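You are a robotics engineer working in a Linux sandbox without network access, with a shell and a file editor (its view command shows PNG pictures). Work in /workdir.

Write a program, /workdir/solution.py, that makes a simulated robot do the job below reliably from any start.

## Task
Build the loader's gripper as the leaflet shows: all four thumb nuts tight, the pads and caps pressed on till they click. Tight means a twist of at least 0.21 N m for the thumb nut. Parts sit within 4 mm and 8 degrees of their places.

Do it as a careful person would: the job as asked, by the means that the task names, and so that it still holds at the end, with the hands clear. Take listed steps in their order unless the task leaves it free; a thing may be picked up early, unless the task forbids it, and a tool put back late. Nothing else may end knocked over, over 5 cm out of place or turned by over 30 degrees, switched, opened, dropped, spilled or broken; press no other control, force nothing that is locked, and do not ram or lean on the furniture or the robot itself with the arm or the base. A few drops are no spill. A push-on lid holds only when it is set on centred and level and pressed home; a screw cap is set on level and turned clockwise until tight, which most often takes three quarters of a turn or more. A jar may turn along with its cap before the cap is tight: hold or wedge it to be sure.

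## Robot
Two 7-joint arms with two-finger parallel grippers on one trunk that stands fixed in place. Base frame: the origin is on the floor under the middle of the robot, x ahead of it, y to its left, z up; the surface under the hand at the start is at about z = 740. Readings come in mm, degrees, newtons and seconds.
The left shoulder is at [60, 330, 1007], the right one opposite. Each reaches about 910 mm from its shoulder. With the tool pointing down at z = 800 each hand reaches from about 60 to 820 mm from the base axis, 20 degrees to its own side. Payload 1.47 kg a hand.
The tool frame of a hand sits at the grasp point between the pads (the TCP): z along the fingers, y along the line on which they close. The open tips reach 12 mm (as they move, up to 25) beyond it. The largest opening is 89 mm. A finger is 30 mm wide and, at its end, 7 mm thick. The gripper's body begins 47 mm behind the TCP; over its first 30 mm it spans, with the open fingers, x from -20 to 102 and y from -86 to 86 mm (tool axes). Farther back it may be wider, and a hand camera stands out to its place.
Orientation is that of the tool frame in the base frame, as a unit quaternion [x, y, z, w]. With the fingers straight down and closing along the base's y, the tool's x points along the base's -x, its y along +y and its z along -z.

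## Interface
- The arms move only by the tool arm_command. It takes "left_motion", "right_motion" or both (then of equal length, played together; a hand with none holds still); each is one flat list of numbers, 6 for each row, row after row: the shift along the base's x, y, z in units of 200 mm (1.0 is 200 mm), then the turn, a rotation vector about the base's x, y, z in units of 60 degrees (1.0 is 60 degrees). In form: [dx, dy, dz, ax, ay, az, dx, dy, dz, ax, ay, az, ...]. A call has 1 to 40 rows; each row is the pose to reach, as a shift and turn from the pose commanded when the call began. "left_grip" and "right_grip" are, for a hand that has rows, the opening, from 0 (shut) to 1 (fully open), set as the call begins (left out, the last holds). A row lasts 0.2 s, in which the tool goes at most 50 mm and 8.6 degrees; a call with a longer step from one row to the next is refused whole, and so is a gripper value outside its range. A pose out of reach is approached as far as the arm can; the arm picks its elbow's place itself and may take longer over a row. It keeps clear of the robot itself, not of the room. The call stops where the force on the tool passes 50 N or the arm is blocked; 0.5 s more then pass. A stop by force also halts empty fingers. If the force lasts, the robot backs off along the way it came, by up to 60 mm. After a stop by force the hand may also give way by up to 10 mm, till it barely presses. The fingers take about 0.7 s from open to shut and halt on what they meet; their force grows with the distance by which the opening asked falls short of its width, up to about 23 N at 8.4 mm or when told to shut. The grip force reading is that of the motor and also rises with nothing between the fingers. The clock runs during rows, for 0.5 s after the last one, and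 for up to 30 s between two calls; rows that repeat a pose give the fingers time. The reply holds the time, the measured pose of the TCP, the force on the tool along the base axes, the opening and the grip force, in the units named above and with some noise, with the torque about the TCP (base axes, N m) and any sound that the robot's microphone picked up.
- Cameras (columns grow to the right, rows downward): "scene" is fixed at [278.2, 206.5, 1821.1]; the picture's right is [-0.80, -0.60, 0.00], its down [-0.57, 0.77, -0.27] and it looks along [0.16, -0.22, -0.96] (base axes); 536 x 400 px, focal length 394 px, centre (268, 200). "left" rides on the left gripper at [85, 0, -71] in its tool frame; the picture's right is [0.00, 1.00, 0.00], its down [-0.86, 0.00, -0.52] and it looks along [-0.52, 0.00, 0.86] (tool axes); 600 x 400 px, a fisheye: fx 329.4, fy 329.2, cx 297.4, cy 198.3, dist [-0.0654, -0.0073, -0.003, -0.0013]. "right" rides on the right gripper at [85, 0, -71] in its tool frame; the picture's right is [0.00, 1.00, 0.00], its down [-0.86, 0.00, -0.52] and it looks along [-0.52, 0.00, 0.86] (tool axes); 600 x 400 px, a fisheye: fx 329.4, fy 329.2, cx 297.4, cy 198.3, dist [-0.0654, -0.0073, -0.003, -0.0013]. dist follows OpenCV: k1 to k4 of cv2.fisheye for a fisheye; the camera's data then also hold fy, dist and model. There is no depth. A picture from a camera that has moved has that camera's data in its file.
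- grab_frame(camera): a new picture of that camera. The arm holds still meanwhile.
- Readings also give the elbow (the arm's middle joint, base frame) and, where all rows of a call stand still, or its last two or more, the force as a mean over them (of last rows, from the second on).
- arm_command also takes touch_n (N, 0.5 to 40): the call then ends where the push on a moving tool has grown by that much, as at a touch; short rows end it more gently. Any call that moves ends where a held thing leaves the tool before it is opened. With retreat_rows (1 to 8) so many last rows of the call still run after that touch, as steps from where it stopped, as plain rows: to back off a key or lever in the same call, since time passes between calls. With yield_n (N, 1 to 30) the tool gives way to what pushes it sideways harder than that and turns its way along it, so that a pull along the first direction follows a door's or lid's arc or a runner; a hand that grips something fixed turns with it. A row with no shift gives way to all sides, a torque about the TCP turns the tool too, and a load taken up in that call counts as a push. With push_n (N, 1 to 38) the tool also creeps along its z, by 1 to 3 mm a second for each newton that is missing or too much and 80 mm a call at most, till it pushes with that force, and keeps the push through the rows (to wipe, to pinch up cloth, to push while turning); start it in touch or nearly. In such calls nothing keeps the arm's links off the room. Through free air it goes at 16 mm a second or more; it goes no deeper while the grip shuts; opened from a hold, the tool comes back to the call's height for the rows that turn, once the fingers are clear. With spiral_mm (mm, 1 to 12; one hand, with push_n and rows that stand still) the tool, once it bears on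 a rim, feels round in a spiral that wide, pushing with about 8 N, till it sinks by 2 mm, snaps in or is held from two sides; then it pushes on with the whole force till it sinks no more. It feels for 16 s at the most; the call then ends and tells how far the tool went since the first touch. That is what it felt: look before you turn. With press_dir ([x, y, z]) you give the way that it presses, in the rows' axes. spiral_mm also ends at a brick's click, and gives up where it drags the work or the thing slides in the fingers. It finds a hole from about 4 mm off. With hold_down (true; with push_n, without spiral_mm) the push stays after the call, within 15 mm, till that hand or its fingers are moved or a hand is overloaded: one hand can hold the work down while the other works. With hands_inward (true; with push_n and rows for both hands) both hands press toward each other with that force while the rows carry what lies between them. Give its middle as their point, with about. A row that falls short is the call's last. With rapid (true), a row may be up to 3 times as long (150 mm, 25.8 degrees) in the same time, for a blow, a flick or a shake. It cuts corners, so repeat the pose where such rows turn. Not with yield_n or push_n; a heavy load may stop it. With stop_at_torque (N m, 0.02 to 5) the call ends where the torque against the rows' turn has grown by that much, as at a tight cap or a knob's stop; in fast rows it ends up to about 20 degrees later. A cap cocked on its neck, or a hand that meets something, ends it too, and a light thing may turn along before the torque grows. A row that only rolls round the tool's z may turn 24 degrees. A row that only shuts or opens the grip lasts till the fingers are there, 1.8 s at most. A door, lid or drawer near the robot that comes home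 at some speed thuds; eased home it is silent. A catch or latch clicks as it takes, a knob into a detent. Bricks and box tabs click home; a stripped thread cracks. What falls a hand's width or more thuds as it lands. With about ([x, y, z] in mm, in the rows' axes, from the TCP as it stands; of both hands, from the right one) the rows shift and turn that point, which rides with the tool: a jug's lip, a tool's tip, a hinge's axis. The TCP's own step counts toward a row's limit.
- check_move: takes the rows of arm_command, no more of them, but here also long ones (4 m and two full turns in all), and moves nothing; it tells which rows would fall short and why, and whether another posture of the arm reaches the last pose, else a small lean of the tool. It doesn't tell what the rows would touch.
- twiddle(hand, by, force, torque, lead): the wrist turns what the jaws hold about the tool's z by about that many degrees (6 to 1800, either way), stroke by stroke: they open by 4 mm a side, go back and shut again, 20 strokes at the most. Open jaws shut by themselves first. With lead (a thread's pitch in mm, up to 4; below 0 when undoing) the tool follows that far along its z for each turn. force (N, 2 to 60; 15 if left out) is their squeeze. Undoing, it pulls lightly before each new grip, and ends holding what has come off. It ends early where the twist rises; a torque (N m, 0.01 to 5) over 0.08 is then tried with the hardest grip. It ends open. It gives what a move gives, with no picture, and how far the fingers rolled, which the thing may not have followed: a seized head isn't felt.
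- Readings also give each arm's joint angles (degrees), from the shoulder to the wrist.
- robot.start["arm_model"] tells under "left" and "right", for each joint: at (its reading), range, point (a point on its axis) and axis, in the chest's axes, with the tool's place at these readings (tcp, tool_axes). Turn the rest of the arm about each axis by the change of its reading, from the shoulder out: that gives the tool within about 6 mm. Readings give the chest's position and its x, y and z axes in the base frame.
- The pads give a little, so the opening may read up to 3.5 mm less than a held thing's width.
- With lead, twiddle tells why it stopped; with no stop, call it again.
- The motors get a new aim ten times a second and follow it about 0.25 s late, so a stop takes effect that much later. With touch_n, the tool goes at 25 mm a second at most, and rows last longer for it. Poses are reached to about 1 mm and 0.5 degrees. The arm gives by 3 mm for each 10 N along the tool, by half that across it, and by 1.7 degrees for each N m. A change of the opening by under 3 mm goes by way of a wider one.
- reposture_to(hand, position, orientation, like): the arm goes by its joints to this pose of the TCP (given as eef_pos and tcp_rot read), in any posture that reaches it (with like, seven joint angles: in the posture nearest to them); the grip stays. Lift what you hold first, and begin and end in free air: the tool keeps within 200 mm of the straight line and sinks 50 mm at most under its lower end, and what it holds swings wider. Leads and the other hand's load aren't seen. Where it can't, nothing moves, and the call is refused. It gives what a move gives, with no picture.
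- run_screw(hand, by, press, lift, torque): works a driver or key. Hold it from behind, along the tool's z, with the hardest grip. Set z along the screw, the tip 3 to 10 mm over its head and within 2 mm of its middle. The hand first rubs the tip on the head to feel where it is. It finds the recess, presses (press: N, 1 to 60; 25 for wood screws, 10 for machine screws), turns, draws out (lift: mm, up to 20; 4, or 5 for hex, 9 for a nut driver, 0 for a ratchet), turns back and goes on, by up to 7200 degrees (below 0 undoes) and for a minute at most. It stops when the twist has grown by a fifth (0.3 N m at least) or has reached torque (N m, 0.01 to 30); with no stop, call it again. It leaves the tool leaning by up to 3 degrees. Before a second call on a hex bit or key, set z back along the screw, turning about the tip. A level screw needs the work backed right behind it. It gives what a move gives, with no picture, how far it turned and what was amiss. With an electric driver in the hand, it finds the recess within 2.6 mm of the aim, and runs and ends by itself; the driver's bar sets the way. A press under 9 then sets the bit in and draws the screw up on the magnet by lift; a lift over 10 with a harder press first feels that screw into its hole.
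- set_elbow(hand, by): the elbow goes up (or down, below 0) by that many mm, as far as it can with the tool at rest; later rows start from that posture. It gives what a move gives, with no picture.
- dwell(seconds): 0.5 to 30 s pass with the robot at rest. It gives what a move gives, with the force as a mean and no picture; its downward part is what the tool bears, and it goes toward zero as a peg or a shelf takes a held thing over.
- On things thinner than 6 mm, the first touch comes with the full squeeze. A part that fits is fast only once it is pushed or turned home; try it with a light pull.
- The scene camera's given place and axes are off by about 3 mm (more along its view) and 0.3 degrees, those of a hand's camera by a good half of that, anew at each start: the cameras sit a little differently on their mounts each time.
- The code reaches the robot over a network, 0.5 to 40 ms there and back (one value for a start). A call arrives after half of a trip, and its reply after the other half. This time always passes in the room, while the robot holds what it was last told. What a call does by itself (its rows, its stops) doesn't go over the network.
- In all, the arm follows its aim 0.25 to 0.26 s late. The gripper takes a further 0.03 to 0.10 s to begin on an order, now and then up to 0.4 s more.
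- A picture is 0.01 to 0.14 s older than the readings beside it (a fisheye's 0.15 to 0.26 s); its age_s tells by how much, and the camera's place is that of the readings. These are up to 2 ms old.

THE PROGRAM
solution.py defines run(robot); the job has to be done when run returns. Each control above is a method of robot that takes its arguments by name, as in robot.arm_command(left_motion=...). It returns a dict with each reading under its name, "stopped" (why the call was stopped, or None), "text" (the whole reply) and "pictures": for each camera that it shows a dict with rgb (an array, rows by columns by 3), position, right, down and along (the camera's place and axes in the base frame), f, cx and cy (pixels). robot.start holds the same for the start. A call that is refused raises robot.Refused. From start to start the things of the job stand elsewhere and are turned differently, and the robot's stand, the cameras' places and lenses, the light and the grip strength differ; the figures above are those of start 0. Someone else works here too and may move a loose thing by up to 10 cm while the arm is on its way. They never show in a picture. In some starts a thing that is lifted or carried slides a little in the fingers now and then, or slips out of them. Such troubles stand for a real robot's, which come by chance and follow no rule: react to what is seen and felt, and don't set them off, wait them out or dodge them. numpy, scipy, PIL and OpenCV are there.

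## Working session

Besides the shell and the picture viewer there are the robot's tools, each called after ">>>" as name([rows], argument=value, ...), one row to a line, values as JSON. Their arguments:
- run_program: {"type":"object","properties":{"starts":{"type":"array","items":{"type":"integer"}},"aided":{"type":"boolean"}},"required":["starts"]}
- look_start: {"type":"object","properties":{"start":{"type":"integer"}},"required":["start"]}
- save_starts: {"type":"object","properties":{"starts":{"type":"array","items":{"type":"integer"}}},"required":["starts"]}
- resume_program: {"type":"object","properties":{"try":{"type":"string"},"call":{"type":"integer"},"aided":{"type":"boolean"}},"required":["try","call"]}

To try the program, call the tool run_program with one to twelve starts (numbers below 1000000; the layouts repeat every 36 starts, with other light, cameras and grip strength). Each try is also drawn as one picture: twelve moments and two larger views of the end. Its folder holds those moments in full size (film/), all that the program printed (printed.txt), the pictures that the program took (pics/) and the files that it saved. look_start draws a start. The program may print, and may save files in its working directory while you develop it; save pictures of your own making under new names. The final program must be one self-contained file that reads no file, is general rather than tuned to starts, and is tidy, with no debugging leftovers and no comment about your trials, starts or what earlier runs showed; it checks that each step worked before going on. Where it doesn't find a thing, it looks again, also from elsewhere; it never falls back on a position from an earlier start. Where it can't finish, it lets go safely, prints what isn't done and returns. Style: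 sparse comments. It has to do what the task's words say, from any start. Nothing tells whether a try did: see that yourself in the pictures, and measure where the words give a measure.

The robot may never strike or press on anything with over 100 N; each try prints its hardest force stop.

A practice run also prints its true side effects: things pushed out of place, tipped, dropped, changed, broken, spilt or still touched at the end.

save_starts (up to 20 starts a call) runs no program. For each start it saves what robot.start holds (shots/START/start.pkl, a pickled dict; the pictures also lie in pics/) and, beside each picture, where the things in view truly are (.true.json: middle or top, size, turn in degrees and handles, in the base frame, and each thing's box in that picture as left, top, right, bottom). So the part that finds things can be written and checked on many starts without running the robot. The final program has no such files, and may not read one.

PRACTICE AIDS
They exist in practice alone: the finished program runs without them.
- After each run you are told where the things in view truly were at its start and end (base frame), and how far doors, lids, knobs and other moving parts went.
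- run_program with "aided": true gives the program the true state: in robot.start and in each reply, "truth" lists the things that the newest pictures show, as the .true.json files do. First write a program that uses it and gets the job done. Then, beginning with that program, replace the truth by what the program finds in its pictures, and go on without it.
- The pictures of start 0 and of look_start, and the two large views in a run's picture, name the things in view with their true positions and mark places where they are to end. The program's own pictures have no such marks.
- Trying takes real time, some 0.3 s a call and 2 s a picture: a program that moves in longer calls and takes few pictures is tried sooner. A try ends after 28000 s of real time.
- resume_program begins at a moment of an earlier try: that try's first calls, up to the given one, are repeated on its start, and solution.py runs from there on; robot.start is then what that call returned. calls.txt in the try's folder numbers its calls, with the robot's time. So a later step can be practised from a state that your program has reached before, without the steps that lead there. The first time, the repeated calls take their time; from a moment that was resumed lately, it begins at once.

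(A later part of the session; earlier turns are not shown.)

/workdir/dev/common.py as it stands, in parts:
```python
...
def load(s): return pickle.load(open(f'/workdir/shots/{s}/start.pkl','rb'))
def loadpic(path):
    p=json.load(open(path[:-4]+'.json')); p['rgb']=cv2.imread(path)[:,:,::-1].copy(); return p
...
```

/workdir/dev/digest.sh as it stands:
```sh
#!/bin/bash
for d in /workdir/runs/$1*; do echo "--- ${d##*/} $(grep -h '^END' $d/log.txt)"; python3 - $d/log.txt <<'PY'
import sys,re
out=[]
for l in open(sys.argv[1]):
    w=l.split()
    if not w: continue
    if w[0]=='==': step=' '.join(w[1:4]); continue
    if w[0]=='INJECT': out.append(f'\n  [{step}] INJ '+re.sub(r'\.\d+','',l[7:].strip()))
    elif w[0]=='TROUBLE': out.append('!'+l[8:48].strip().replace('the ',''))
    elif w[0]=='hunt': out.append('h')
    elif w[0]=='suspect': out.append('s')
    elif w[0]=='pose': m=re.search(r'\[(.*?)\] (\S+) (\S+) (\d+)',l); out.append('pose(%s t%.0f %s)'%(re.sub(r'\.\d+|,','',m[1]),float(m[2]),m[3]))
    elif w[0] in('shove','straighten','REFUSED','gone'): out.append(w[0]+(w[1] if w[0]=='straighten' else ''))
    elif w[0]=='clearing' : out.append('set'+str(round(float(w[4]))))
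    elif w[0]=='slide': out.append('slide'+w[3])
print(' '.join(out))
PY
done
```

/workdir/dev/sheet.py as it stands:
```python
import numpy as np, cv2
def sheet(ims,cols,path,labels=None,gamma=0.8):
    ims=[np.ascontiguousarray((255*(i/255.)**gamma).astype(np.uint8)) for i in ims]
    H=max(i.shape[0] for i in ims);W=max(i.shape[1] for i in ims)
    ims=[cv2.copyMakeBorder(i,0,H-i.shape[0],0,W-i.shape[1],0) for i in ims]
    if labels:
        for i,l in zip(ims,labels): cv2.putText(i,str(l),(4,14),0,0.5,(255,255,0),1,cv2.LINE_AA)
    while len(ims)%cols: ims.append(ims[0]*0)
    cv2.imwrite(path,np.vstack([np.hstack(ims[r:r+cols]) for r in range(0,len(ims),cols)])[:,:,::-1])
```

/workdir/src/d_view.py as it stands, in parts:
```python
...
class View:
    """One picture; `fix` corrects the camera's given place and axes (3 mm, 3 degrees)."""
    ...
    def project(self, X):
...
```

>>> run_program(starts=[13,18,19,9,4,11,7,12,15,16,17,0])

```text
start 13: the program ran to its end; ended at 1749 s after 513 calls; force stops 0; side effects: none; picture: runs/020_start13/film.png
truly, at the start (base frame, mm): air cylinder middle [345.0, 252.0, 761.0], turned -12.0 degrees; slide rail middle [648.0, 181.0, 745.0], turned -84.0 degrees; flanged bush middle [656.0, -51.0, 751.0], turned 164.0 degrees; finger lever middle [382.0, 146.0, 755.0], turned 7.0 degrees; toggle link middle [388.0, -27.0, 746.0], turned 68.0 degrees; spacer sleeve middle [642.0, -412.0, 749.0], turned -165.0 degrees; flanged bush middle [350.0, 373.0, 751.0], turned -168.0 degrees; finger lever middle [399.0, -188.0, 755.0], turned 60.0 degrees; toggle link middle [723.0, -412.0, 746.0], turned -9.0 degrees; spacer sleeve middle [327.0, -537.0, 749.0], turned -29.0 degrees; cover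 plate middle [480.0, -390.0, 745.0], turned 165.0 degrees; jaw pad middle [325.0, -352.0, 751.0], turned 11.0 degrees; port cap middle [298.0, -123.0, 753.0], turned 111.0 degrees; jaw pad middle [291.0, -300.0, 751.0], turned 4.0 degrees; port cap middle [447.0, 314.0, 753.0], turned 54.0 degrees; thumb nut middle [636.0, -331.0, 758.0], turned 9.0 degrees
truly, at the end (base frame, mm): air cylinder middle [526.0, 39.0, 793.0], turned -90.0 degrees; slide rail middle [525.0, -149.0, 777.0], turned -90.0 degrees; finger lever middle [495.0, -135.0, 797.0], turned -85.0 degrees; toggle link middle [500.0, -25.0, 800.0], turned 56.0 degrees; spacer sleeve middle [490.0, -75.0, 803.0], turned 45.0 degrees; flanged bush middle [561.0, -75.0, 783.0], turned 147.0 degrees; finger lever middle [556.0, -135.0, 797.0], turned -95.0 degrees; toggle link middle [551.0, -25.0, 800.0], turned 125.0 degrees; spacer sleeve middle [561.0, -76.0, 803.0], turned 31.0 degrees; cover plate middle [526.0, -61.0, 817.0], turned -90.0 degrees; jaw pad middle [549.0, -225.0, 805.0], turned 36.0 degrees; port cap middle [526.0, 82.0, 817.0], turned 96.0 degrees; jaw pad middle [503.0, -225.0, 805.0], turned 98.0 degrees; port cap middle [526.0, 38.0, 817.0], turned 91.0 degrees; thumb nut middle [561.0, -75.0, 840.0], turned 10.0 degrees; thumb nut middle [565.0, 60.0, 802.0], turned 71.0 degrees
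The gripper is built.

start 18: the program ran to its end; ended at 1895 s after 594 calls; force stops 0; side effects: none; picture: runs/020_start18/film.png
truly, at the start (base frame, mm): air cylinder middle [631.0, 409.0, 761.0], turned -117.0 degrees; slide rail middle [562.0, -21.0, 745.0], turned -32.0 degrees; flanged bush middle [765.0, 221.0, 751.0], turned -160.0 degrees; finger lever middle [540.0, 151.0, 755.0], turned 73.0 degrees; toggle link middle [706.0, -330.0, 746.0], turned -99.0 degrees; spacer sleeve middle [503.0, -408.0, 749.0], turned 53.0 degrees; flanged bush middle [828.0, 32.0, 751.0], turned 7.0 degrees; finger lever middle [488.0, -210.0, 755.0], turned -77.0 degrees; toggle link middle [787.0, -169.0, 746.0], turned -47.0 degrees; spacer sleeve middle [573.0, -220.0, 749.0], turned 97.0 degrees; cover plate middle [808.0, -362.0, 745.0], turned 56.0 degrees; jaw pad middle [623.0, -420.0, 751.0], turned -133.0 degrees; port cap middle [446.0, 299.0, 753.0], turned -49.0 degrees; jaw pad middle [611.0, -352.0, 751.0], turned 30.0 degrees; port cap middle [463.0, -6.0, 753.0], turned 34.0 degrees; thumb nut middle [583.0, -271.0, 758.0], turned -14.0 degrees
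truly, at the end (base frame, mm): air cylinder middle [675.0, 89.0, 793.0], turned -90.0 degrees; slide rail middle [676.0, -99.0, 777.0], turned -90.0 degrees; finger lever middle [645.0, -85.0, 797.0], turned -85.0 degrees; toggle link middle [700.0, 24.0, 800.0], turned 125.0 degrees; finger lever middle [706.0, -85.0, 797.0], turned -95.0 degrees; toggle link middle [650.0, 25.0, 800.0], turned 56.0 degrees; cover plate middle [675.0, -12.0, 817.0], turned -90.0 degrees; jaw pad middle [699.0, -175.0, 805.0], turned -108.0 degrees; port cap middle [675.0, 88.0, 817.0], turned 72.0 degrees; jaw pad middle [653.0, -175.0, 805.0], turned 139.0 degrees; port cap middle [675.0, 132.0, 817.0], turned 94.0 degrees; thumb nut middle [635.0, 110.0, 802.0], turned -9.0 degrees; thumb nut middle [715.0, 110.0, 802.0], turned -25.0 degrees; thumb nut middle [711.0, -25.0, 840.0], turned 114.0 degrees; thumb nut middle [639.0, -25.0, 840.0], turned 160.0 degrees
The gripper is built.

start 19: the program ran to its end; ended at 2214 s after 706 calls; force stops 0; side effects: none; picture: runs/020_start19/film.png
truly, at the start (base frame, mm): air cylinder middle [592.0, 360.0, 761.0], turned -6.0 degrees; slide rail middle [578.0, 521.0, 745.0], turned 16.0 degrees; flanged bush middle [599.0, 260.0, 751.0], turned 174.0 degrees; finger lever middle [429.0, 159.0, 755.0], turned -96.0 degrees; toggle link middle [549.0, -289.0, 746.0], turned -107.0 degrees; spacer sleeve middle [631.0, -431.0, 749.0], turned -142.0 degrees; flanged bush middle [492.0, 306.0, 751.0], turned 55.0 degrees; finger lever middle [506.0, 29.0, 755.0], turned 89.0 degrees; toggle link middle [730.0, 140.0, 746.0], turned 91.0 degrees; spacer sleeve middle [766.0, -222.0, 749.0], turned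 -7.0 degrees; cover plate middle [886.0, -288.0, 745.0], turned -20.0 degrees; jaw pad middle [707.0, 44.0, 751.0], turned 140.0 degrees; port cap middle [482.0, 206.0, 753.0], turned 66.0 degrees; jaw pad middle [418.0, -232.0, 751.0], turned -73.0 degrees; port cap middle [715.0, 295.0, 753.0], turned 162.0 degrees; thumb nut middle [475.0, -445.0, 758.0], turned 15.0 degrees
truly, at the end (base frame, mm): air cylinder middle [625.0, 139.0, 793.0], turned -90.0 degrees; slide rail middle [626.0, -49.0, 777.0], turned 90.0 degrees; flanged bush middle [589.0, 25.0, 783.0], turned 114.0 degrees; finger lever middle [656.0, -34.0, 797.0], turned -95.0 degrees; toggle link middle [651.0, 75.0, 800.0], turned 127.0 degrees; spacer sleeve middle [661.0, 25.0, 803.0], turned -7.0 degrees; flanged bush middle [661.0, 25.0, 783.0], turned 39.0 degrees; finger lever middle [595.0, -35.0, 797.0], turned -85.0 degrees; toggle link middle [599.0, 75.0, 800.0], turned -125.0 degrees; spacer sleeve middle [590.0, 25.0, 803.0], turned 24.0 degrees; cover plate middle [626.0, 40.0, 817.0], turned -90.0 degrees; jaw pad middle [603.0, -125.0, 805.0], turned 14.0 degrees; port cap middle [625.0, 182.0, 817.0], turned -69.0 degrees; jaw pad middle [647.0, -124.0, 805.0], turned -64.0 degrees; port cap middle [625.0, 138.0, 817.0], turned 148.0 degrees; thumb nut middle [585.0, 160.0, 802.0], turned -141.0 degrees
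The gripper is built.

start 9: the program ran to its end; ended at 1856 s after 573 calls; force stops 0; side effects: none; picture: runs/020_start9/film.png
truly, at the start (base frame, mm): air cylinder middle [805.0, 194.0, 761.0], turned 8.0 degrees; slide rail middle [519.0, 162.0, 745.0], turned -169.0 degrees; flanged bush middle [508.0, 421.0, 751.0], turned 180.0 degrees; finger lever middle [431.0, 176.0, 755.0], turned 70.0 degrees; toggle link middle [748.0, 52.0, 746.0], turned 26.0 degrees; spacer sleeve middle [674.0, -358.0, 749.0], turned 110.0 degrees; flanged bush middle [641.0, 376.0, 751.0], turned -150.0 degrees; finger lever middle [421.0, -90.0, 755.0], turned -96.0 degrees; toggle link middle [514.0, -135.0, 746.0], turned -102.0 degrees; spacer sleeve middle [535.0, -486.0, 749.0], turned 175.0 degrees; cover plate middle [661.0, -245.0, 745.0], turned 105.0 degrees; jaw pad middle [547.0, -215.0, 751.0], turned 45.0 degrees; port cap middle [760.0, 320.0, 753.0], turned 57.0 degrees; jaw pad middle [487.0, -207.0, 751.0], turned 64.0 degrees; port cap middle [710.0, 150.0, 753.0], turned -173.0 degrees; thumb nut middle [642.0, -413.0, 758.0], turned -138.0 degrees
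truly, at the end (base frame, mm): air cylinder middle [626.0, 139.0, 793.0], turned -90.0 degrees; slide rail middle [626.0, -49.0, 777.0], turned -90.0 degrees; finger lever middle [657.0, -35.0, 797.0], turned -94.0 degrees; toggle link middle [600.0, 74.0, 800.0], turned -125.0 degrees; flanged bush middle [590.0, 25.0, 783.0], turned -180.0 degrees; finger lever middle [595.0, -35.0, 797.0], turned -85.0 degrees; toggle link middle [651.0, 75.0, 800.0], turned -55.0 degrees; spacer sleeve middle [589.0, 25.0, 803.0], turned -153.0 degrees; cover plate middle [625.0, 39.0, 817.0], turned -90.0 degrees; jaw pad middle [650.0, -125.0, 805.0], turned 101.0 degrees; port cap middle [626.0, 138.0, 817.0], turned 42.0 degrees; jaw pad middle [604.0, -125.0, 805.0], turned 115.0 degrees; port cap middle [625.0, 182.0, 817.0], turned -142.0 degrees; thumb nut middle [665.0, 160.0, 802.0], turned -22.0 degrees; thumb nut middle [661.0, 25.0, 840.0], turned 78.0 degrees; thumb nut middle [585.0, 160.0, 802.0], turned -110.0 degrees
The gripper is built.

start 4: the program ran to its end; ended at 1678 s after 496 calls; force stops 0; side effects: none; picture: runs/020_start4/film.png
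truly, at the start (base frame, mm): air cylinder middle [711.0, 305.0, 761.0], turned 78.0 degrees; slide rail middle [531.0, 210.0, 745.0], turned -28.0 degrees; flanged bush middle [426.0, 199.0, 751.0], turned 46.0 degrees; finger lever middle [328.0, 184.0, 755.0], turned -70.0 degrees; toggle link middle [663.0, 0.0, 746.0], turned 167.0 degrees; spacer sleeve middle [415.0, -200.0, 749.0], turned -51.0 degrees; flanged bush middle [566.0, 369.0, 751.0], turned -86.0 degrees; finger lever middle [370.0, -222.0, 755.0], turned -92.0 degrees; toggle link middle [351.0, -26.0, 746.0], turned -174.0 degrees; spacer sleeve middle [436.0, -532.0, 749.0], turned -38.0 degrees; cover plate middle [522.0, -378.0, 745.0], turned 112.0 degrees; jaw pad middle [374.0, -414.0, 751.0], turned -177.0 degrees; port cap middle [505.0, 378.0, 753.0], turned -154.0 degrees; jaw pad middle [688.0, -438.0, 751.0], turned -25.0 degrees; port cap middle [469.0, 315.0, 753.0], turned 132.0 degrees; thumb nut middle [425.0, -484.0, 758.0], turned -80.0 degrees
truly, at the end (base frame, mm): air cylinder middle [526.0, 38.0, 793.0], turned -90.0 degrees; slide rail middle [526.0, -149.0, 777.0], turned 90.0 degrees; finger lever middle [556.0, -134.0, 797.0], turned -95.0 degrees; toggle link middle [499.0, -25.0, 800.0], turned -127.0 degrees; spacer sleeve middle [490.0, -75.0, 803.0], turned -36.0 degrees; flanged bush middle [561.0, -75.0, 783.0], turned 46.0 degrees; finger lever middle [493.0, -134.0, 797.0], turned -85.0 degrees; toggle link middle [551.0, -25.0, 800.0], turned 126.0 degrees; spacer sleeve middle [561.0, -76.0, 803.0], turned 7.0 degrees; cover plate middle [524.0, -61.0, 817.0], turned -90.0 degrees; jaw pad middle [501.0, -224.0, 805.0], turned -98.0 degrees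; port cap middle [526.0, 37.0, 817.0], turned -169.0 degrees; jaw pad middle [548.0, -224.0, 805.0], turned 0.0 degrees; port cap middle [526.0, 81.0, 817.0], turned -17.0 degrees; thumb nut middle [565.0, 60.0, 802.0], turned 166.0 degrees; thumb nut middle [485.0, 60.0, 802.0], turned -15.0 degrees
The gripper is built.

start 11: the program ran to its end; ended at 1824 s after 558 calls; force stops 0; side effects: none; picture: runs/020_start11/film.png
truly, at the start (base frame, mm): air cylinder middle [435.0, 404.0, 761.0], turned 77.0 degrees; slide rail middle [671.0, 292.0, 745.0], turned -96.0 degrees; flanged bush middle [547.0, 252.0, 751.0], turned 61.0 degrees; finger lever middle [391.0, 169.0, 755.0], turned -87.0 degrees; toggle link middle [497.0, -219.0, 746.0], turned -47.0 degrees; spacer sleeve middle [447.0, -45.0, 749.0], turned -28.0 degrees; flanged bush middle [703.0, 226.0, 751.0], turned -154.0 degrees; finger lever middle [399.0, -189.0, 755.0], turned 112.0 degrees; toggle link middle [384.0, -358.0, 746.0], turned -127.0 degrees; spacer sleeve middle [807.0, -333.0, 749.0], turned 143.0 degrees; cover plate middle [552.0, -308.0, 745.0], turned 100.0 degrees; jaw pad middle [707.0, 4.0, 751.0], turned -118.0 degrees; port cap middle [687.0, 155.0, 753.0], turned -173.0 degrees; jaw pad middle [397.0, -528.0, 751.0], turned -157.0 degrees; port cap middle [474.0, 205.0, 753.0], turned -16.0 degrees; thumb nut middle [605.0, -420.0, 758.0], turned -88.0 degrees
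truly, at the end (base frame, mm): air cylinder middle [576.0, 89.0, 793.0], turned -90.0 degrees; slide rail middle [575.0, -100.0, 777.0], turned -90.0 degrees; flanged bush middle [611.0, -26.0, 783.0], turned 31.0 degrees; finger lever middle [607.0, -86.0, 797.0], turned -95.0 degrees; toggle link middle [550.0, 25.0, 800.0], turned 53.0 degrees; spacer sleeve middle [611.0, -26.0, 803.0], turned -43.0 degrees; flanged bush middle [539.0, -25.0, 783.0], turned 174.0 degrees; finger lever middle [544.0, -84.0, 797.0], turned -85.0 degrees; toggle link middle [601.0, 24.0, 800.0], turned 124.0 degrees; spacer sleeve middle [539.0, -25.0, 803.0], turned -8.0 degrees; cover plate middle [574.0, -11.0, 817.0], turned -90.0 degrees; jaw pad middle [599.0, -176.0, 805.0], turned -137.0 degrees; port cap middle [576.0, 132.0, 817.0], turned -128.0 degrees; jaw pad middle [551.0, -174.0, 805.0], turned -106.0 degrees; port cap middle [576.0, 88.0, 817.0], turned -16.0 degrees; thumb nut middle [535.0, 110.0, 802.0], turned -53.0 degrees
The gripper is built.

start 7: the program ran to its end; ended at 1756 s after 517 calls; force stops 0; side effects: none; picture: runs/020_start7/film.png
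truly, at the start (base frame, mm): air cylinder middle [686.0, 385.0, 761.0], turned 21.0 degrees; slide rail middle [431.0, 366.0, 745.0], turned 26.0 degrees; flanged bush middle [579.0, 243.0, 751.0], turned -68.0 degrees; finger lever middle [390.0, 153.0, 755.0], turned -114.0 degrees; toggle link middle [681.0, 17.0, 746.0], turned 39.0 degrees; spacer sleeve middle [676.0, -212.0, 749.0], turned -7.0 degrees; flanged bush middle [686.0, 74.0, 751.0], turned 61.0 degrees; finger lever middle [387.0, -231.0, 755.0], turned -93.0 degrees; toggle link middle [456.0, -107.0, 746.0], turned -108.0 degrees; spacer sleeve middle [396.0, -97.0, 749.0], turned 176.0 degrees; cover plate middle [466.0, -278.0, 745.0], turned -179.0 degrees; jaw pad middle [683.0, -438.0, 751.0], turned 12.0 degrees; port cap middle [643.0, 199.0, 753.0], turned 140.0 degrees; jaw pad middle [591.0, -266.0, 751.0], turned -3.0 degrees; port cap middle [499.0, 186.0, 753.0], turned 92.0 degrees; thumb nut middle [474.0, -441.0, 758.0], turned -100.0 degrees
truly, at the end (base frame, mm): air cylinder middle [575.0, 88.0, 793.0], turned -90.0 degrees; slide rail middle [576.0, -99.0, 777.0], turned 90.0 degrees; flanged bush middle [612.0, -25.0, 783.0], turned -99.0 degrees; finger lever middle [607.0, -84.0, 797.0], turned -95.0 degrees; toggle link middle [549.0, 24.0, 800.0], turned -127.0 degrees; spacer sleeve middle [612.0, -25.0, 803.0], turned -68.0 degrees; flanged bush middle [539.0, -25.0, 783.0], turned 4.0 degrees; finger lever middle [544.0, -84.0, 797.0], turned -84.0 degrees; toggle link middle [602.0, 25.0, 800.0], turned 127.0 degrees; spacer sleeve middle [539.0, -25.0, 803.0], turned 177.0 degrees; cover plate middle [576.0, -11.0, 817.0], turned -90.0 degrees; jaw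 pad middle [598.0, -174.0, 805.0], turned 37.0 degrees; port cap middle [575.0, 87.0, 817.0], turned 111.0 degrees; jaw pad middle [553.0, -174.0, 805.0], turned 78.0 degrees; port cap middle [575.0, 131.0, 817.0], turned -118.0 degrees; thumb nut middle [611.0, -25.0, 840.0], turned -89.0 degrees
The gripper is built.

start 12: the program ran to its end; ended at 1715 s after 507 calls; force stops 0; side effects: none; picture: runs/020_start12/film.png
truly, at the start (base frame, mm): air cylinder middle [353.0, 324.0, 761.0], turned -138.0 degrees; slide rail middle [410.0, 10.0, 745.0], turned -23.0 degrees; flanged bush middle [400.0, 116.0, 751.0], turned 180.0 degrees; finger lever middle [353.0, 70.0, 755.0], turned -90.0 degrees; toggle link middle [314.0, 45.0, 746.0], turned 92.0 degrees; spacer sleeve middle [324.0, -170.0, 749.0], turned -11.0 degrees; flanged bush middle [631.0, 137.0, 751.0], turned -36.0 degrees; finger lever middle [396.0, -200.0, 755.0], turned -90.0 degrees; toggle link middle [440.0, -225.0, 746.0], turned 102.0 degrees; spacer sleeve middle [708.0, -366.0, 749.0], turned 153.0 degrees; cover plate middle [550.0, -421.0, 745.0], turned -74.0 degrees; jaw pad middle [329.0, -463.0, 751.0], turned 47.0 degrees; port cap middle [636.0, 234.0, 753.0], turned 124.0 degrees; jaw pad middle [450.0, -376.0, 751.0], turned 49.0 degrees; port cap middle [507.0, 308.0, 753.0], turned 1.0 degrees; thumb nut middle [518.0, -518.0, 758.0], turned -157.0 degrees
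truly, at the end (base frame, mm): air cylinder middle [525.0, 39.0, 793.0], turned -90.0 degrees; slide rail middle [525.0, -149.0, 777.0], turned 90.0 degrees; finger lever middle [556.0, -135.0, 797.0], turned -95.0 degrees; toggle link middle [500.0, -25.0, 800.0], turned 56.0 degrees; spacer sleeve middle [489.0, -76.0, 803.0], turned -11.0 degrees; flanged bush middle [561.0, -76.0, 783.0], turned -49.0 degrees; finger lever middle [495.0, -134.0, 797.0], turned -85.0 degrees; toggle link middle [551.0, -26.0, 800.0], turned -56.0 degrees; spacer sleeve middle [560.0, -75.0, 803.0], turned -177.0 degrees; cover plate middle [525.0, -61.0, 817.0], turned -90.0 degrees; jaw pad middle [548.0, -226.0, 805.0], turned -48.0 degrees; port cap middle [525.0, 38.0, 817.0], turned 110.0 degrees; jaw pad middle [502.0, -224.0, 805.0], turned 129.0 degrees; port cap middle [525.0, 82.0, 817.0], turned 17.0 degrees; thumb nut middle [565.0, 60.0, 802.0], turned 90.0 degrees; thumb nut middle [561.0, -75.0, 840.0], turned 3.0 degrees
The gripper is built.

start 15: the program ran to its end; ended at 1828 s after 534 calls; force stops 0; side effects: none; picture: runs/020_start15/film.png
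truly, at the start (base frame, mm): air cylinder middle [591.0, 326.0, 761.0], turned 38.0 degrees; slide rail middle [505.0, 433.0, 745.0], turned -95.0 degrees; flanged bush middle [448.0, 73.0, 751.0], turned -99.0 degrees; finger lever middle [379.0, 132.0, 755.0], turned -89.0 degrees; toggle link middle [364.0, -341.0, 746.0], turned 87.0 degrees; spacer sleeve middle [451.0, -92.0, 749.0], turned 137.0 degrees; flanged bush middle [432.0, 141.0, 751.0], turned -114.0 degrees; finger lever middle [354.0, -119.0, 755.0], turned -91.0 degrees; toggle link middle [420.0, -234.0, 746.0], turned 61.0 degrees; spacer sleeve middle [602.0, -338.0, 749.0], turned 11.0 degrees; cover plate middle [756.0, -363.0, 745.0], turned -147.0 degrees; jaw pad middle [509.0, -436.0, 751.0], turned -77.0 degrees; port cap middle [506.0, 225.0, 753.0], turned -23.0 degrees; jaw pad middle [459.0, -374.0, 751.0], turned 180.0 degrees; port cap middle [397.0, 293.0, 753.0], turned -143.0 degrees; thumb nut middle [654.0, -470.0, 758.0], turned -145.0 degrees
truly, at the end (base frame, mm): air cylinder middle [575.0, 88.0, 793.0], turned -90.0 degrees; slide rail middle [576.0, -100.0, 777.0], turned -90.0 degrees; flanged bush middle [539.0, -26.0, 783.0], turned -101.0 degrees; finger lever middle [606.0, -84.0, 797.0], turned -95.0 degrees; toggle link middle [601.0, 25.0, 800.0], turned 126.0 degrees; spacer sleeve middle [539.0, -25.0, 803.0], turned 137.0 degrees; flanged bush middle [611.0, -25.0, 783.0], turned -129.0 degrees; finger lever middle [544.0, -84.0, 797.0], turned -85.0 degrees; toggle link middle [549.0, 25.0, 800.0], turned 54.0 degrees; spacer sleeve middle [611.0, -25.0, 803.0], turned -154.0 degrees; cover plate middle [576.0, -11.0, 817.0], turned -90.0 degrees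; jaw pad middle [599.0, -175.0, 805.0], turned -52.0 degrees; port cap middle [575.0, 131.0, 817.0], turned -172.0 degrees; jaw pad middle [552.0, -174.0, 805.0], turned -41.0 degrees; port cap middle [575.0, 87.0, 817.0], turned 23.0 degrees; thumb nut middle [539.0, -25.0, 840.0], turned -88.0 degrees
The gripper is built.

start 16: the program ran to its end; ended at 1658 s after 479 calls; force stops 0; side effects: none; picture: runs/020_start16/film.png
truly, at the start (base frame, mm): air cylinder middle [541.0, 284.0, 761.0], turned 30.0 degrees; slide rail middle [391.0, 189.0, 745.0], turned 177.0 degrees; flanged bush middle [362.0, 283.0, 751.0], turned 21.0 degrees; finger lever middle [314.0, 150.0, 755.0], turned -90.0 degrees; toggle link middle [654.0, 81.0, 746.0], turned 59.0 degrees; spacer sleeve middle [694.0, -179.0, 749.0], turned 68.0 degrees; flanged bush middle [359.0, 422.0, 751.0], turned -41.0 degrees; finger lever middle [330.0, -366.0, 755.0], turned -82.0 degrees; toggle link middle [636.0, -39.0, 746.0], turned 66.0 degrees; spacer sleeve middle [421.0, -112.0, 749.0], turned -120.0 degrees; cover plate middle [589.0, -235.0, 745.0], turned -161.0 degrees; jaw pad middle [501.0, -238.0, 751.0], turned 62.0 degrees; port cap middle [420.0, -72.0, 753.0], turned 153.0 degrees; jaw pad middle [365.0, 100.0, 751.0], turned -72.0 degrees; port cap middle [661.0, 210.0, 753.0], turned 161.0 degrees; thumb nut middle [402.0, -187.0, 758.0], turned -44.0 degrees
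truly, at the end (base frame, mm): air cylinder middle [526.0, 138.0, 793.0], turned -90.0 degrees; slide rail middle [525.0, -49.0, 777.0], turned -90.0 degrees; flanged bush middle [489.0, 25.0, 783.0], turned -10.0 degrees; finger lever middle [556.0, -35.0, 797.0], turned -95.0 degrees; toggle link middle [499.0, 75.0, 800.0], turned -126.0 degrees; spacer sleeve middle [560.0, 25.0, 803.0], turned -98.0 degrees; flanged bush middle [561.0, 24.0, 783.0], turned -103.0 degrees; finger lever middle [495.0, -34.0, 797.0], turned -85.0 degrees; toggle link middle [551.0, 74.0, 800.0], turned -56.0 degrees; spacer sleeve middle [489.0, 25.0, 803.0], turned -120.0 degrees; cover plate middle [526.0, 38.0, 817.0], turned -90.0 degrees; jaw pad middle [503.0, -124.0, 805.0], turned 127.0 degrees; port cap middle [526.0, 137.0, 817.0], turned -133.0 degrees; jaw pad middle [548.0, -126.0, 805.0], turned 58.0 degrees; port cap middle [526.0, 181.0, 817.0], turned 12.0 degrees; thumb nut middle [489.0, 25.0, 840.0], turned -59.0 degrees
The gripper is built.

start 17: the program ran to its end; ended at 1679 s after 497 calls; force stops 0; side effects: none; picture: runs/020_start17/film.png
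truly, at the start (base frame, mm): air cylinder middle [555.0, 224.0, 761.0], turned -124.0 degrees; slide rail middle [435.0, 205.0, 745.0], turned -172.0 degrees; flanged bush middle [499.0, 331.0, 751.0], turned -153.0 degrees; finger lever middle [338.0, 167.0, 755.0], turned 98.0 degrees; toggle link middle [377.0, -127.0, 746.0], turned 83.0 degrees; spacer sleeve middle [321.0, -441.0, 749.0], turned 169.0 degrees; flanged bush middle [406.0, 307.0, 751.0], turned -10.0 degrees; finger lever middle [315.0, -200.0, 755.0], turned -89.0 degrees; toggle link middle [330.0, -58.0, 746.0], turned -27.0 degrees; spacer sleeve middle [397.0, -328.0, 749.0], turned 24.0 degrees; cover plate middle [490.0, -510.0, 745.0], turned 35.0 degrees; jaw pad middle [632.0, -530.0, 751.0], turned 92.0 degrees; port cap middle [341.0, 9.0, 753.0], turned -175.0 degrees; jaw pad middle [620.0, -477.0, 751.0], turned -91.0 degrees; port cap middle [390.0, 10.0, 753.0], turned 166.0 degrees; thumb nut middle [540.0, -416.0, 758.0], turned -174.0 degrees
truly, at the end (base frame, mm): air cylinder middle [525.0, 38.0, 793.0], turned -90.0 degrees; slide rail middle [526.0, -149.0, 777.0], turned -90.0 degrees; flanged bush middle [561.0, -75.0, 783.0], turned -170.0 degrees; finger lever middle [557.0, -133.0, 797.0], turned -95.0 degrees; toggle link middle [552.0, -25.0, 800.0], turned -52.0 degrees; spacer sleeve middle [562.0, -75.0, 803.0], turned 34.0 degrees; flanged bush middle [489.0, -75.0, 783.0], turned -28.0 degrees; finger lever middle [493.0, -134.0, 797.0], turned -85.0 degrees; toggle link middle [500.0, -25.0, 800.0], turned 54.0 degrees; spacer sleeve middle [490.0, -75.0, 803.0], turned 54.0 degrees; cover plate middle [526.0, -61.0, 817.0], turned -90.0 degrees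; jaw pad middle [549.0, -224.0, 805.0], turned -138.0 degrees; port cap middle [525.0, 37.0, 817.0], turned 170.0 degrees; jaw pad middle [500.0, -224.0, 805.0], turned -56.0 degrees; port cap middle [525.0, 81.0, 817.0], turned -43.0 degrees; thumb nut middle [565.0, 60.0, 802.0], turned 69.0 degrees
The gripper is built.

start 0: the program ran to its end; ended at 1676 s after 472 calls; force stops 0; side effects: none; picture: runs/020_start0/film.png
truly, at the start (base frame, mm): air cylinder middle [676.0, 316.0, 761.0], turned 20.0 degrees; slide rail middle [727.0, 183.0, 745.0], turned -86.0 degrees; flanged bush middle [355.0, 386.0, 751.0], turned -68.0 degrees; finger lever middle [388.0, 117.0, 755.0], turned -109.0 degrees; toggle link middle [466.0, -237.0, 746.0], turned -158.0 degrees; spacer sleeve middle [689.0, -217.0, 749.0], turned -100.0 degrees; flanged bush middle [457.0, 325.0, 751.0], turned -179.0 degrees; finger lever middle [379.0, -149.0, 755.0], turned -79.0 degrees; toggle link middle [445.0, -378.0, 746.0], turned 162.0 degrees; spacer sleeve middle [479.0, -305.0, 749.0], turned 91.0 degrees; cover plate middle [586.0, -367.0, 745.0], turned 11.0 degrees; jaw pad middle [716.0, -72.0, 751.0], turned -23.0 degrees; port cap middle [461.0, -23.0, 753.0], turned 164.0 degrees; jaw pad middle [690.0, -134.0, 751.0], turned -22.0 degrees; port cap middle [516.0, 241.0, 753.0], turned -154.0 degrees; thumb nut middle [708.0, -350.0, 758.0], turned -156.0 degrees
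truly, at the end (base frame, mm): air cylinder middle [575.0, 88.0, 793.0], turned -90.0 degrees; slide rail middle [575.0, -100.0, 777.0], turned -90.0 degrees; flanged bush middle [611.0, -25.0, 783.0], turned -96.0 degrees; finger lever middle [606.0, -85.0, 797.0], turned -95.0 degrees; toggle link middle [549.0, 25.0, 800.0], turned -126.0 degrees; spacer sleeve middle [539.0, -24.0, 803.0], turned 95.0 degrees; flanged bush middle [539.0, -25.0, 783.0], turned 151.0 degrees; finger lever middle [544.0, -85.0, 797.0], turned -85.0 degrees; toggle link middle [601.0, 25.0, 800.0], turned -55.0 degrees; spacer sleeve middle [611.0, -25.0, 803.0], turned 91.0 degrees; cover plate middle [576.0, -11.0, 817.0], turned -90.0 degrees; jaw pad middle [552.0, -175.0, 805.0], turned 42.0 degrees; port cap middle [575.0, 131.0, 817.0], turned 45.0 degrees; jaw pad middle [598.0, -175.0, 805.0], turned 33.0 degrees; port cap middle [575.0, 87.0, 817.0], turned -169.0 degrees; thumb nut middle [535.0, 110.0, 802.0], turned 92.0 degrees
The gripper is built.
```

```bash
cd /workdir; dev/digest.sh 020 | cut -c1-400; grep -h "^SEAT jaw\|^over_pin" runs/020_*/log.txt | awk '{if($1=="SEAT") printf "%s\n",$4; else printf "%s %s ",$2,$3}' | tr '\n' ';'
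```

```text
--- 020_start0 END real 2123.74 cpu 274.04
gone !air cylinder isn't where it was
--- 020_start11 END real 2371.9 cpu 355.28
slide2.41] set0 set0 set0 slide0.03] set0 slide-0.02] straighten1.38
--- 020_start12 END real 2167.8 cpu 303.63
slide2.56] set0 set0 gone !port cap isn't where it was gone !port cap isn't where it was
--- 020_start13 END real 2276.43 cpu 333.11
h s h s slide-4.06] slide-5.59] set0
--- 020_start15 END real 2398.18 cpu 371.74
!thumb nut slipped out h s pose(603 -476 758 t180 0.81) slide-3.59] set120 !thumb nut slipped out h s pose(638 -500 752 t73 0.72) set0 REFUSED h
--- 020_start16 END real 2124.65 cpu 296.93
slide2.87]
--- 020_start17 END real 2136.3 cpu 282.72
slide-0.22] slide-0.33] slide0.05] slide2.49] slide2.27] slide-0.08] slide-0.08] slide-0.35]
--- 020_start18 END real 2458.46 cpu 387.82
!fingers missed gone !air cylinder isn't where it was set0 set0 set0 set0 slide2.06] set0 slide-0.02] set0 set0 h
--- 020_start19 END real 2863.3 cpu 556.17
h h s set0 !thumb nut slipped out h s pose(509 -41 769 t1 0.76) !flanged bush slipped out h slide2.65] set0 slide-7.34] !spacer sleeve needs another grip shove h set0 slide-0.73] set0 !jaw pad slipped out h s pose(485 3 752 t90 0.85) set30 h slide-0.08] straighten-0.99
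--- 020_start4 END real 2157.65 cpu 289.56
slide1.43] slide2.11] slide0.16] straighten2.76 slide-0.21]
--- 020_start7 END real 2198.93 cpu 307.03
slide2.41] slide-4.77] !thumb nut slipped out h s pose(616 -362 754 t89 0.71) set0 h
--- 020_start9 END real 2346.33 cpu 354.49
set0 set0 set0 set0 set0 set0 set0 slide0.03]
[-0.44, -0.37, -0.0;[0.05, -0.13, 0.97;[1.11, 0.01, 11.52;[-0.4, 0.02, -0.18;[0.05, 0.33, 10.39;[-0.96, -0.4, -0.51;[-0.05, 0.02, 0.25;[-0.01, 0.14, 0.44;[0.11, 0.16, -0.14;[-0.2, 0.03, 0.11;[0.11, 0.1, 0.85;[-0.09, 0.05, 0.54;[0.05, -0.13, 0.47;[0.69, -0.12, 0.09;[-0.65, 0.02, -0.21;[-0.64, 0.3, 0.53;[0.7, 0.08, 0.99;[0.02, 0.1, 0.1;[-0.8, 0.56, 0.44;[-0.62, -0.09, 10.51;[1.25, 0.23, -0.19;[0.43, 0.29, 1.32;[-0.59, -0.01, 0.04;[-0.81, 0.45, 0.87;[-0.19, 0.01, 0.55;[-0.42, 0.35, 11.69;[0.13, 0.22, -0.31;[-1.02, -0.02, 0.16;
```

View /workdir/runs/020_start19/film.png

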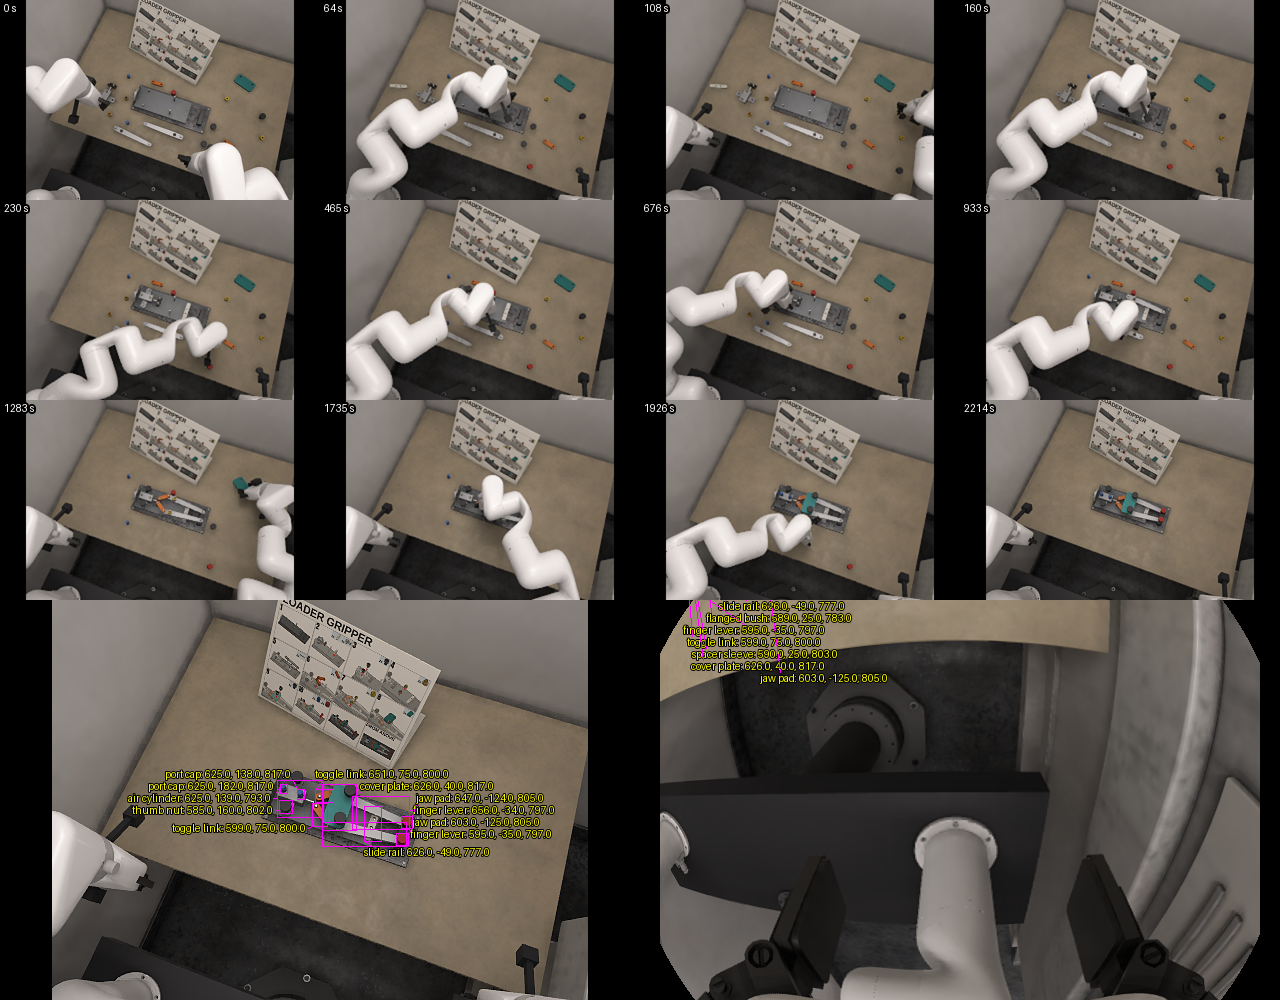

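```bash
cd /workdir; grep -ho "'heard': '[^']*'" runs/020_*/log.txt | sort | uniq -c; for f in runs/020_*/log.txt; do echo -n "${f:9:8}:$(grep -c "heard': 'snap" $f)/$(grep -c "twist at the wrist rose" $f) "; done; echo; cat dev/seats.py | head -40; grep -h "twist at the wrist" runs/020_*/log.txt | sed 's/.*-> //' | cut -c1-90 | head -8; python3 - <<'E'
import glob,re,numpy as np
tot=[]
for f in sorted(glob.glob('/workdir/runs/020_*/log.txt')):
    cur=[]
    for l in open(f):
        m=re.match(r'\s+#\d+ t=(\S+) (\w) twid .*rolled\': (\S+),',l)
        if m: cur.append(float(m[3]))
        elif cur: tot.append(sum(cur)); cur=[]
print(sorted(tot))
E
grep -h "^seated" runs/020_*/log.txt | python3 -c "
import sys,re,collections,numpy as np
D=collections.defaultdict(list)
for l in sys.stdin:
    k=l[7:l.index('[')].strip(); s=eval(l[l.index('['):l.index(']')+1]); D[k].append(s+[float(l.split()[-2])])
for k,v in D.items(): v=np.array(v); print(k,'dz',v[:,2].min(),v[:,2].max(),'dxy',np.hypot(v[:,0],v[:,1]).max().round(1),'support',np.sort(v[:,3])[:3])"
```

```text
     48 'heard': 'snap'
start0/l:4/4 start11/:4/4 start12/:4/4 start13/:4/4 start15/:4/4 start16/:4/4 start17/:4/4 start18/:4/4 start19/:4/4 start4/l:4/4 start7/l:4/4 start9/l:4/4 
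import glob,collections,sys
S=collections.defaultdict(list)
for f in sorted(glob.glob(f'/workdir/runs/{sys.argv[1]}*/log.txt')):
    cur=[]
    for l in open(f):
        if l.startswith('gripped'): cur=[]; S[l[8:l.index('[')-1]].append(cur)
        if l.startswith('SEAT'): cur.append('%.1f'%float(l.split()[-1]))
        if l.startswith('PRESS'): cur.append('P%.1f%s'%(float(l.split()[1]),l.split()[2][0]))
        if 'spiral_mm' in l: cur.append('@')
for k,v in S.items(): print(k,':',' | '.join(' '.join(c[:7]) for c in v if c))
[615.1, 109.8, 834.2] F [0.2, -0.5, 0.1] M [0.0, 0.0, 0.01] w 41.4 j3/7 [5.1, 25.9] the tw
[535.5, 110.2, 833.5] F [0.8, -0.7, 0.0] M [0.0, 0.0, -0.02] w 41.4 j3/7 [15.3, -6.6] the 
[610.5, -25.1, 870.9] F [-0.5, 0.8, 0.2] M [0.02, -0.01, -0.02] w 41.7 j3/7 [11.2, -1.3] t
[538.6, -25.1, 871.2] F [0.4, 0.2, -0.1] M [0.01, -0.01, 0.01] w 41.5 j3/7 [1.1, 81.3] the
[615.9, 109.9, 832.8] F [0.1, -0.5, 0.5] M [0.0, -0.02, -0.01] w 41.5 j3/7 [2.5, 35.3] the
[535.4, 109.6, 833.8] F [-0.2, -0.1, -0.2] M [-0.01, -0.01, 0.02] w 41.7 j3/7 [1.3, 69.0] 
[610.8, -24.8, 872.5] F [0.4, 0.2, 0.1] M [0.03, 0.01, -0.01] w 41.6 j3/7 [12.3, -8.9] the
[539.5, -25.1, 870.3] F [0.3, -0.6, 0.8] M [-0.01, 0.0, 0.02] w 41.5 j3/7 [2.2, 72.5] the 
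[2141.0, 2156.0, 2157.0, 2159.0, 2159.0, 2159.0, 2159.0, 2160.0, 2160.0, 2161.0, 2161.0, 2161.0, 2161.0, 2161.0, 2161.0, 2161.0, 2161.0, 2162.0, 2162.0, 2162.0, 2162.0, 2164.0, 2165.0, 2166.0, 2170.0, 2171.0, 2171.0, 2171.0, 2171.0, 2171.0, 2171.0, 2174.0, 2175.0, 2175.0, 2176.0, 2177.0, 2179.0, 2179.0, 2181.0, 2181.0, 2181.0, 2181.0, 2181.0, 2184.0, 2185.0, 2185.0, 2194.0, 2242.0]
slide rail dz -1.02 0.19 dxy 1.3 support [0.89 0.9  0.91]
air cylinder dz -1.11 -0.26 dxy 1.1 support [0.66 0.68 0.68]
thumb nut dz -0.3 1.23 dxy 0.7 support [0.72 0.73 0.73]
flanged bush dz -0.98 0.35 dxy 1.1 support [0.66 0.68 0.71]
finger lever dz -1.12 0.25 dxy 0.2 support [0.8 0.8 0.8]
toggle link dz -0.6 0.39 dxy 1.5 support [0.83 0.83 0.84]
spacer sleeve dz -0.0 1.04 dxy 0.9 support [0.76 0.77 0.8 ]
cover plate dz -0.25 0.41 dxy 1.3 support [0.75 0.75 0.76]
port cap dz 0.07 1.38 dxy 0.8 support [0.74 0.75 0.78]
jaw pad dz 0.09 1.0 dxy 1.9 support [0.74 0.76 0.77]
```

```bash
cd /workdir; python3 - <<'E'
import json
d=json.load(open('shots/0/pics/000_scene.true.json'))
print([k for k in d]); 
for k in d:
    if k!='things': print(k,str(d[k])[:2500])
print(d['things'][0]); print({t['name'] for t in d['things']})
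E
ls v | head -50; ls start0/pics
```

```text
['time_s', 'things']
time_s 0.0
{'name': 'air cylinder', 'centre': [676.0, 316.0, 761.0], 'size': [110.0, 104.0, 42.0], 'yaw': 20.0, 'tilt': 0, 'foot_top_z': [740.0, 782.0], 'box': [101, 239, 147, 278]}
{'thumb nut', 'cover plate', 'finger lever', 'flanged bush', 'jaw pad', 'port cap', 'spacer sleeve', 'air cylinder', 'slide rail', 'toggle link'}
a.png
b.png
left.png
right.png
sheet.png
000_left.json
000_left.png
000_right.json
000_right.png
000_scene.json
000_scene.png
```

```bash
cd /workdir; python3 - <<'E'
import cv2,numpy as np
a=cv2.imread('start0/pics/000_left.png'); b=cv2.imread('start0/pics/000_scene.png'); print(a.shape,b.shape)
E
ls runs/020_start0/film | head -20; ls old pics | head -30
```

```text
(400, 600, 3) (400, 536, 3)
00_0s.png
01_26s.png
02_79s.png
03_109s.png
04_137s.png
05_300s.png
06_450s.png
07_685s.png
08_849s.png
09_1112s.png
10_1567s.png
11_1676s.png
old:
src_2226

pics:
```

View /workdir/start0/pics/000_left.png

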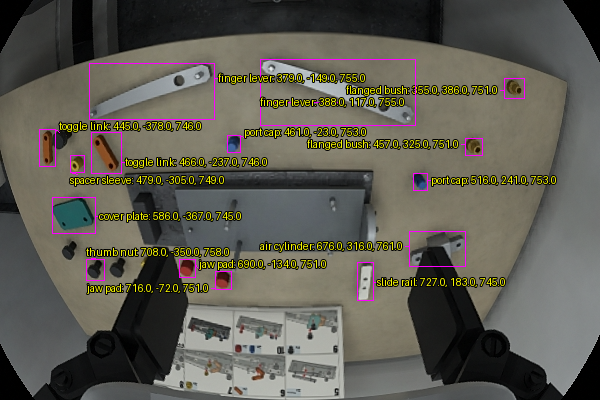

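```bash
cd /workdir; ls runs | head -8; for r in 001 002 003 004; do ls runs/${r}*/pics/*.png 2>/dev/null | tr '\n' ' ' | sed 's#runs/##g; s#/pics##g' | cut -c1-600; echo; done; grep -n -i "4\.95\|LEVER_YAW" old/src_2226/* | head -5; cat dev/e1.py | head -40
```

```text
002_start1
003_start0
004_start0
005_start0
006_start0
007_start0
008_start0
009_start0

002_start1/000_left.png 002_start1/000_right.png 002_start1/000_scene.png 

003_start0/000_left.png 003_start0/000_right.png 003_start0/000_scene.png 003_start0/003_left.png 003_start0/006_left.png 003_start0/008_left.png 003_start0/010_left.png 003_start0/012_left.png 003_start0/015_left.png 003_start0/021_right.png 003_start0/023_right.png 003_start0/025_right.png 003_start0/028_right.png 003_start0/030_right.png 003_start0/032_right.png 003_start0/036_scene.png 

004_start0/000_left.png 004_start0/000_right.png 004_start0/000_scene.png 004_start0/003_scene.png 004_start0/005_left.png 004_start0/007_left.png 004_start0/010_left.png 004_start0/012_left.png 004_start0/014_left.png 004_start0/016_left.png 004_start0/019_left.png 004_start0/021_left.png 004_start0/024_left.png 004_start0/026_left.png 004_start0/029_left.png 004_start0/031_left.png 004_start0/034_left.png 004_start0/036_left.png 004_start0/039_left.png 004_start0/041_left.png 004_start0/044_left.png 004_start0/047_left.png 004_start0/049_left.png 004_start0/052_left.png 004_start0/054_left.p

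old/src_2226/i_job.py:256:            *(Step("finger lever", at(0, s * POST_Y, 42, -s * 4.95), [POST_TOP, 54]) for s in SIDES),
def run(robot):
    b=Bot(robot)
    a=np.array([802.6,145.4,740]); e=np.array([0.0468,-0.9989,0]); u=np.array([0.517,0.024,0.855]); n=np.cross(e,u); 
    print(n)
    R=rz(2.7)@ry(-30)@DOWN
    print(R)
    first=True
    for h,cols in (('left',[0,1]),('right',[2,3])):
        home=b.pos(h)
        b.go(h,[650,100 if h=='left' else -200,1050],R)
        for c in cols:
            for r in ([2,1,0] if c%2==0 else [0,1,2]):
                P=a+e*(54+107*c)+u*(44+88*r)
                cam=P+n*142+u*15
                rep=b.go(h,cam-R@np.array([85,0,-71.]),R)
                if first: print(rep['text'],rep.keys(),rep['pictures'].keys()); first=False
                b.pic(h)
        b.go(h,[650,100 if h=='left' else -200,1050],R)
        b.go(h,[400,350 if h=='left' else -350,1050],DOWN)
    b.pic('scene')
```

```bash
cd /workdir; python3 - <<'E'
import cv2,numpy as np
ims=[cv2.imread(f'runs/003_start0/pics/{n}_right.png') for n in ('028','030','032','025')]
cv2.imwrite('v/a.png',np.vstack([np.hstack(ims[:2]),np.hstack(ims[2:])]))
E
```

```text
(no output)
```

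View /workdir/v/a.png

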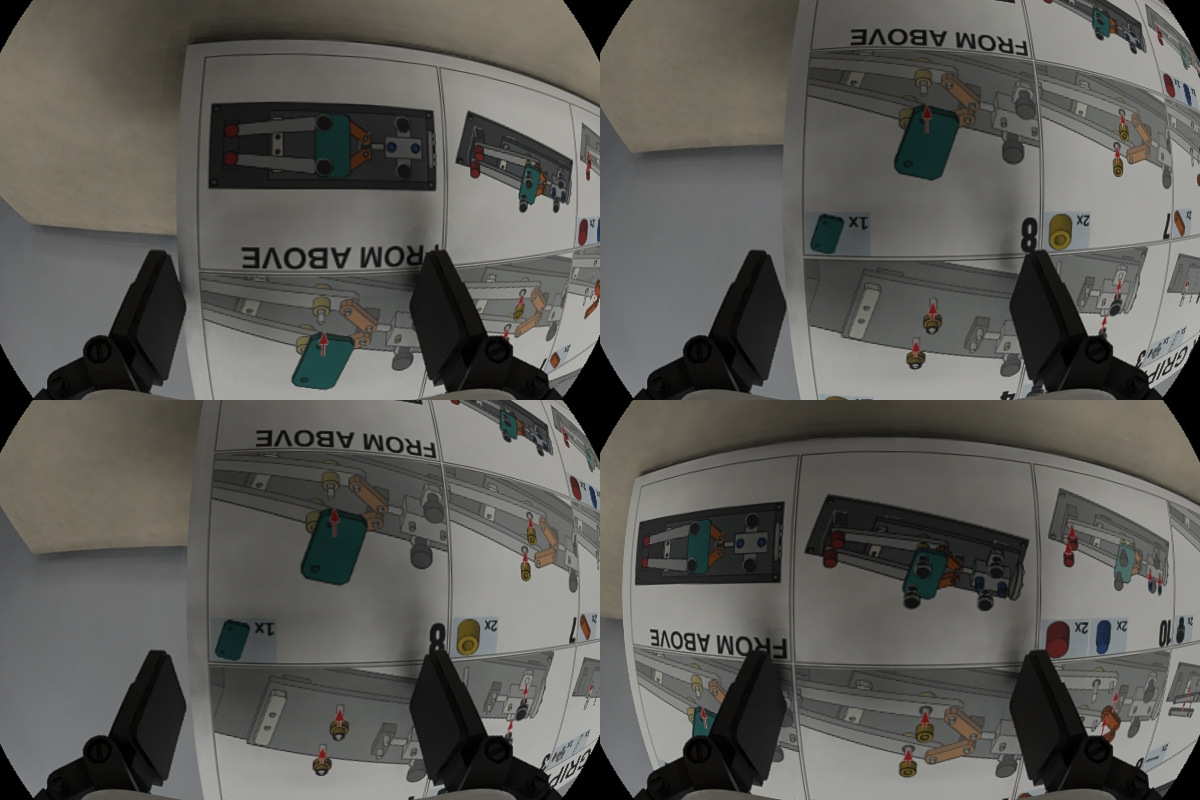

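```bash
cd /workdir/dev; cat > t.py <<'E'
from common import *
v=View(loadpic('/workdir/runs/003_start0/pics/028_right.png'),np.zeros(6))
a=np.array([802.6,145.4,740]); e=np.array([0.0468,-0.9989,0]); u=np.array([0.517,0.024,0.855])
s=0.08
E_,U_=np.meshgrid(np.arange(318,430,s),np.arange(60,5,-s))
X=a+E_[...,None]*e+U_[...,None]*u
im=cv2.remap(v.rgb,*[c.astype(np.float32) for c in v.project(X).transpose(2,0,1)],cv2.INTER_CUBIC)
im=(255*np.clip(im/130.,0,1)**0.7).astype(np.uint8)
c=im.astype(float); red=(c[...,0]>1.35*c[...,1])&(c[...,0]>1.35*c[...,2])&(abs(c[...,1]-c[...,2])<14); blue=(c[...,2]>1.35*c[...,0])&(c[...,2]>1.15*c[...,1])
for name,m in(('red',red),('blue',blue)):
    n,l,st,ce=cv2.connectedComponentsWithStats(m.astype(np.uint8))
    print(name,[(ce[i].round(1).tolist(),st[i,2:].tolist()) for i in range(1,n) if st[i,4]>400])
cv2.imwrite('/workdir/v/a.png',im[:,:,::-1])
E
python3 t.py
```

```text
red [([1083.5, 183.2], [82, 83, 5290]), ([1080.7, 340.2], [81, 83, 5305])]
blue [([39.7, 244.8], [46, 46, 1622]), ([187.1, 246.9], [46, 48, 1660])]
```

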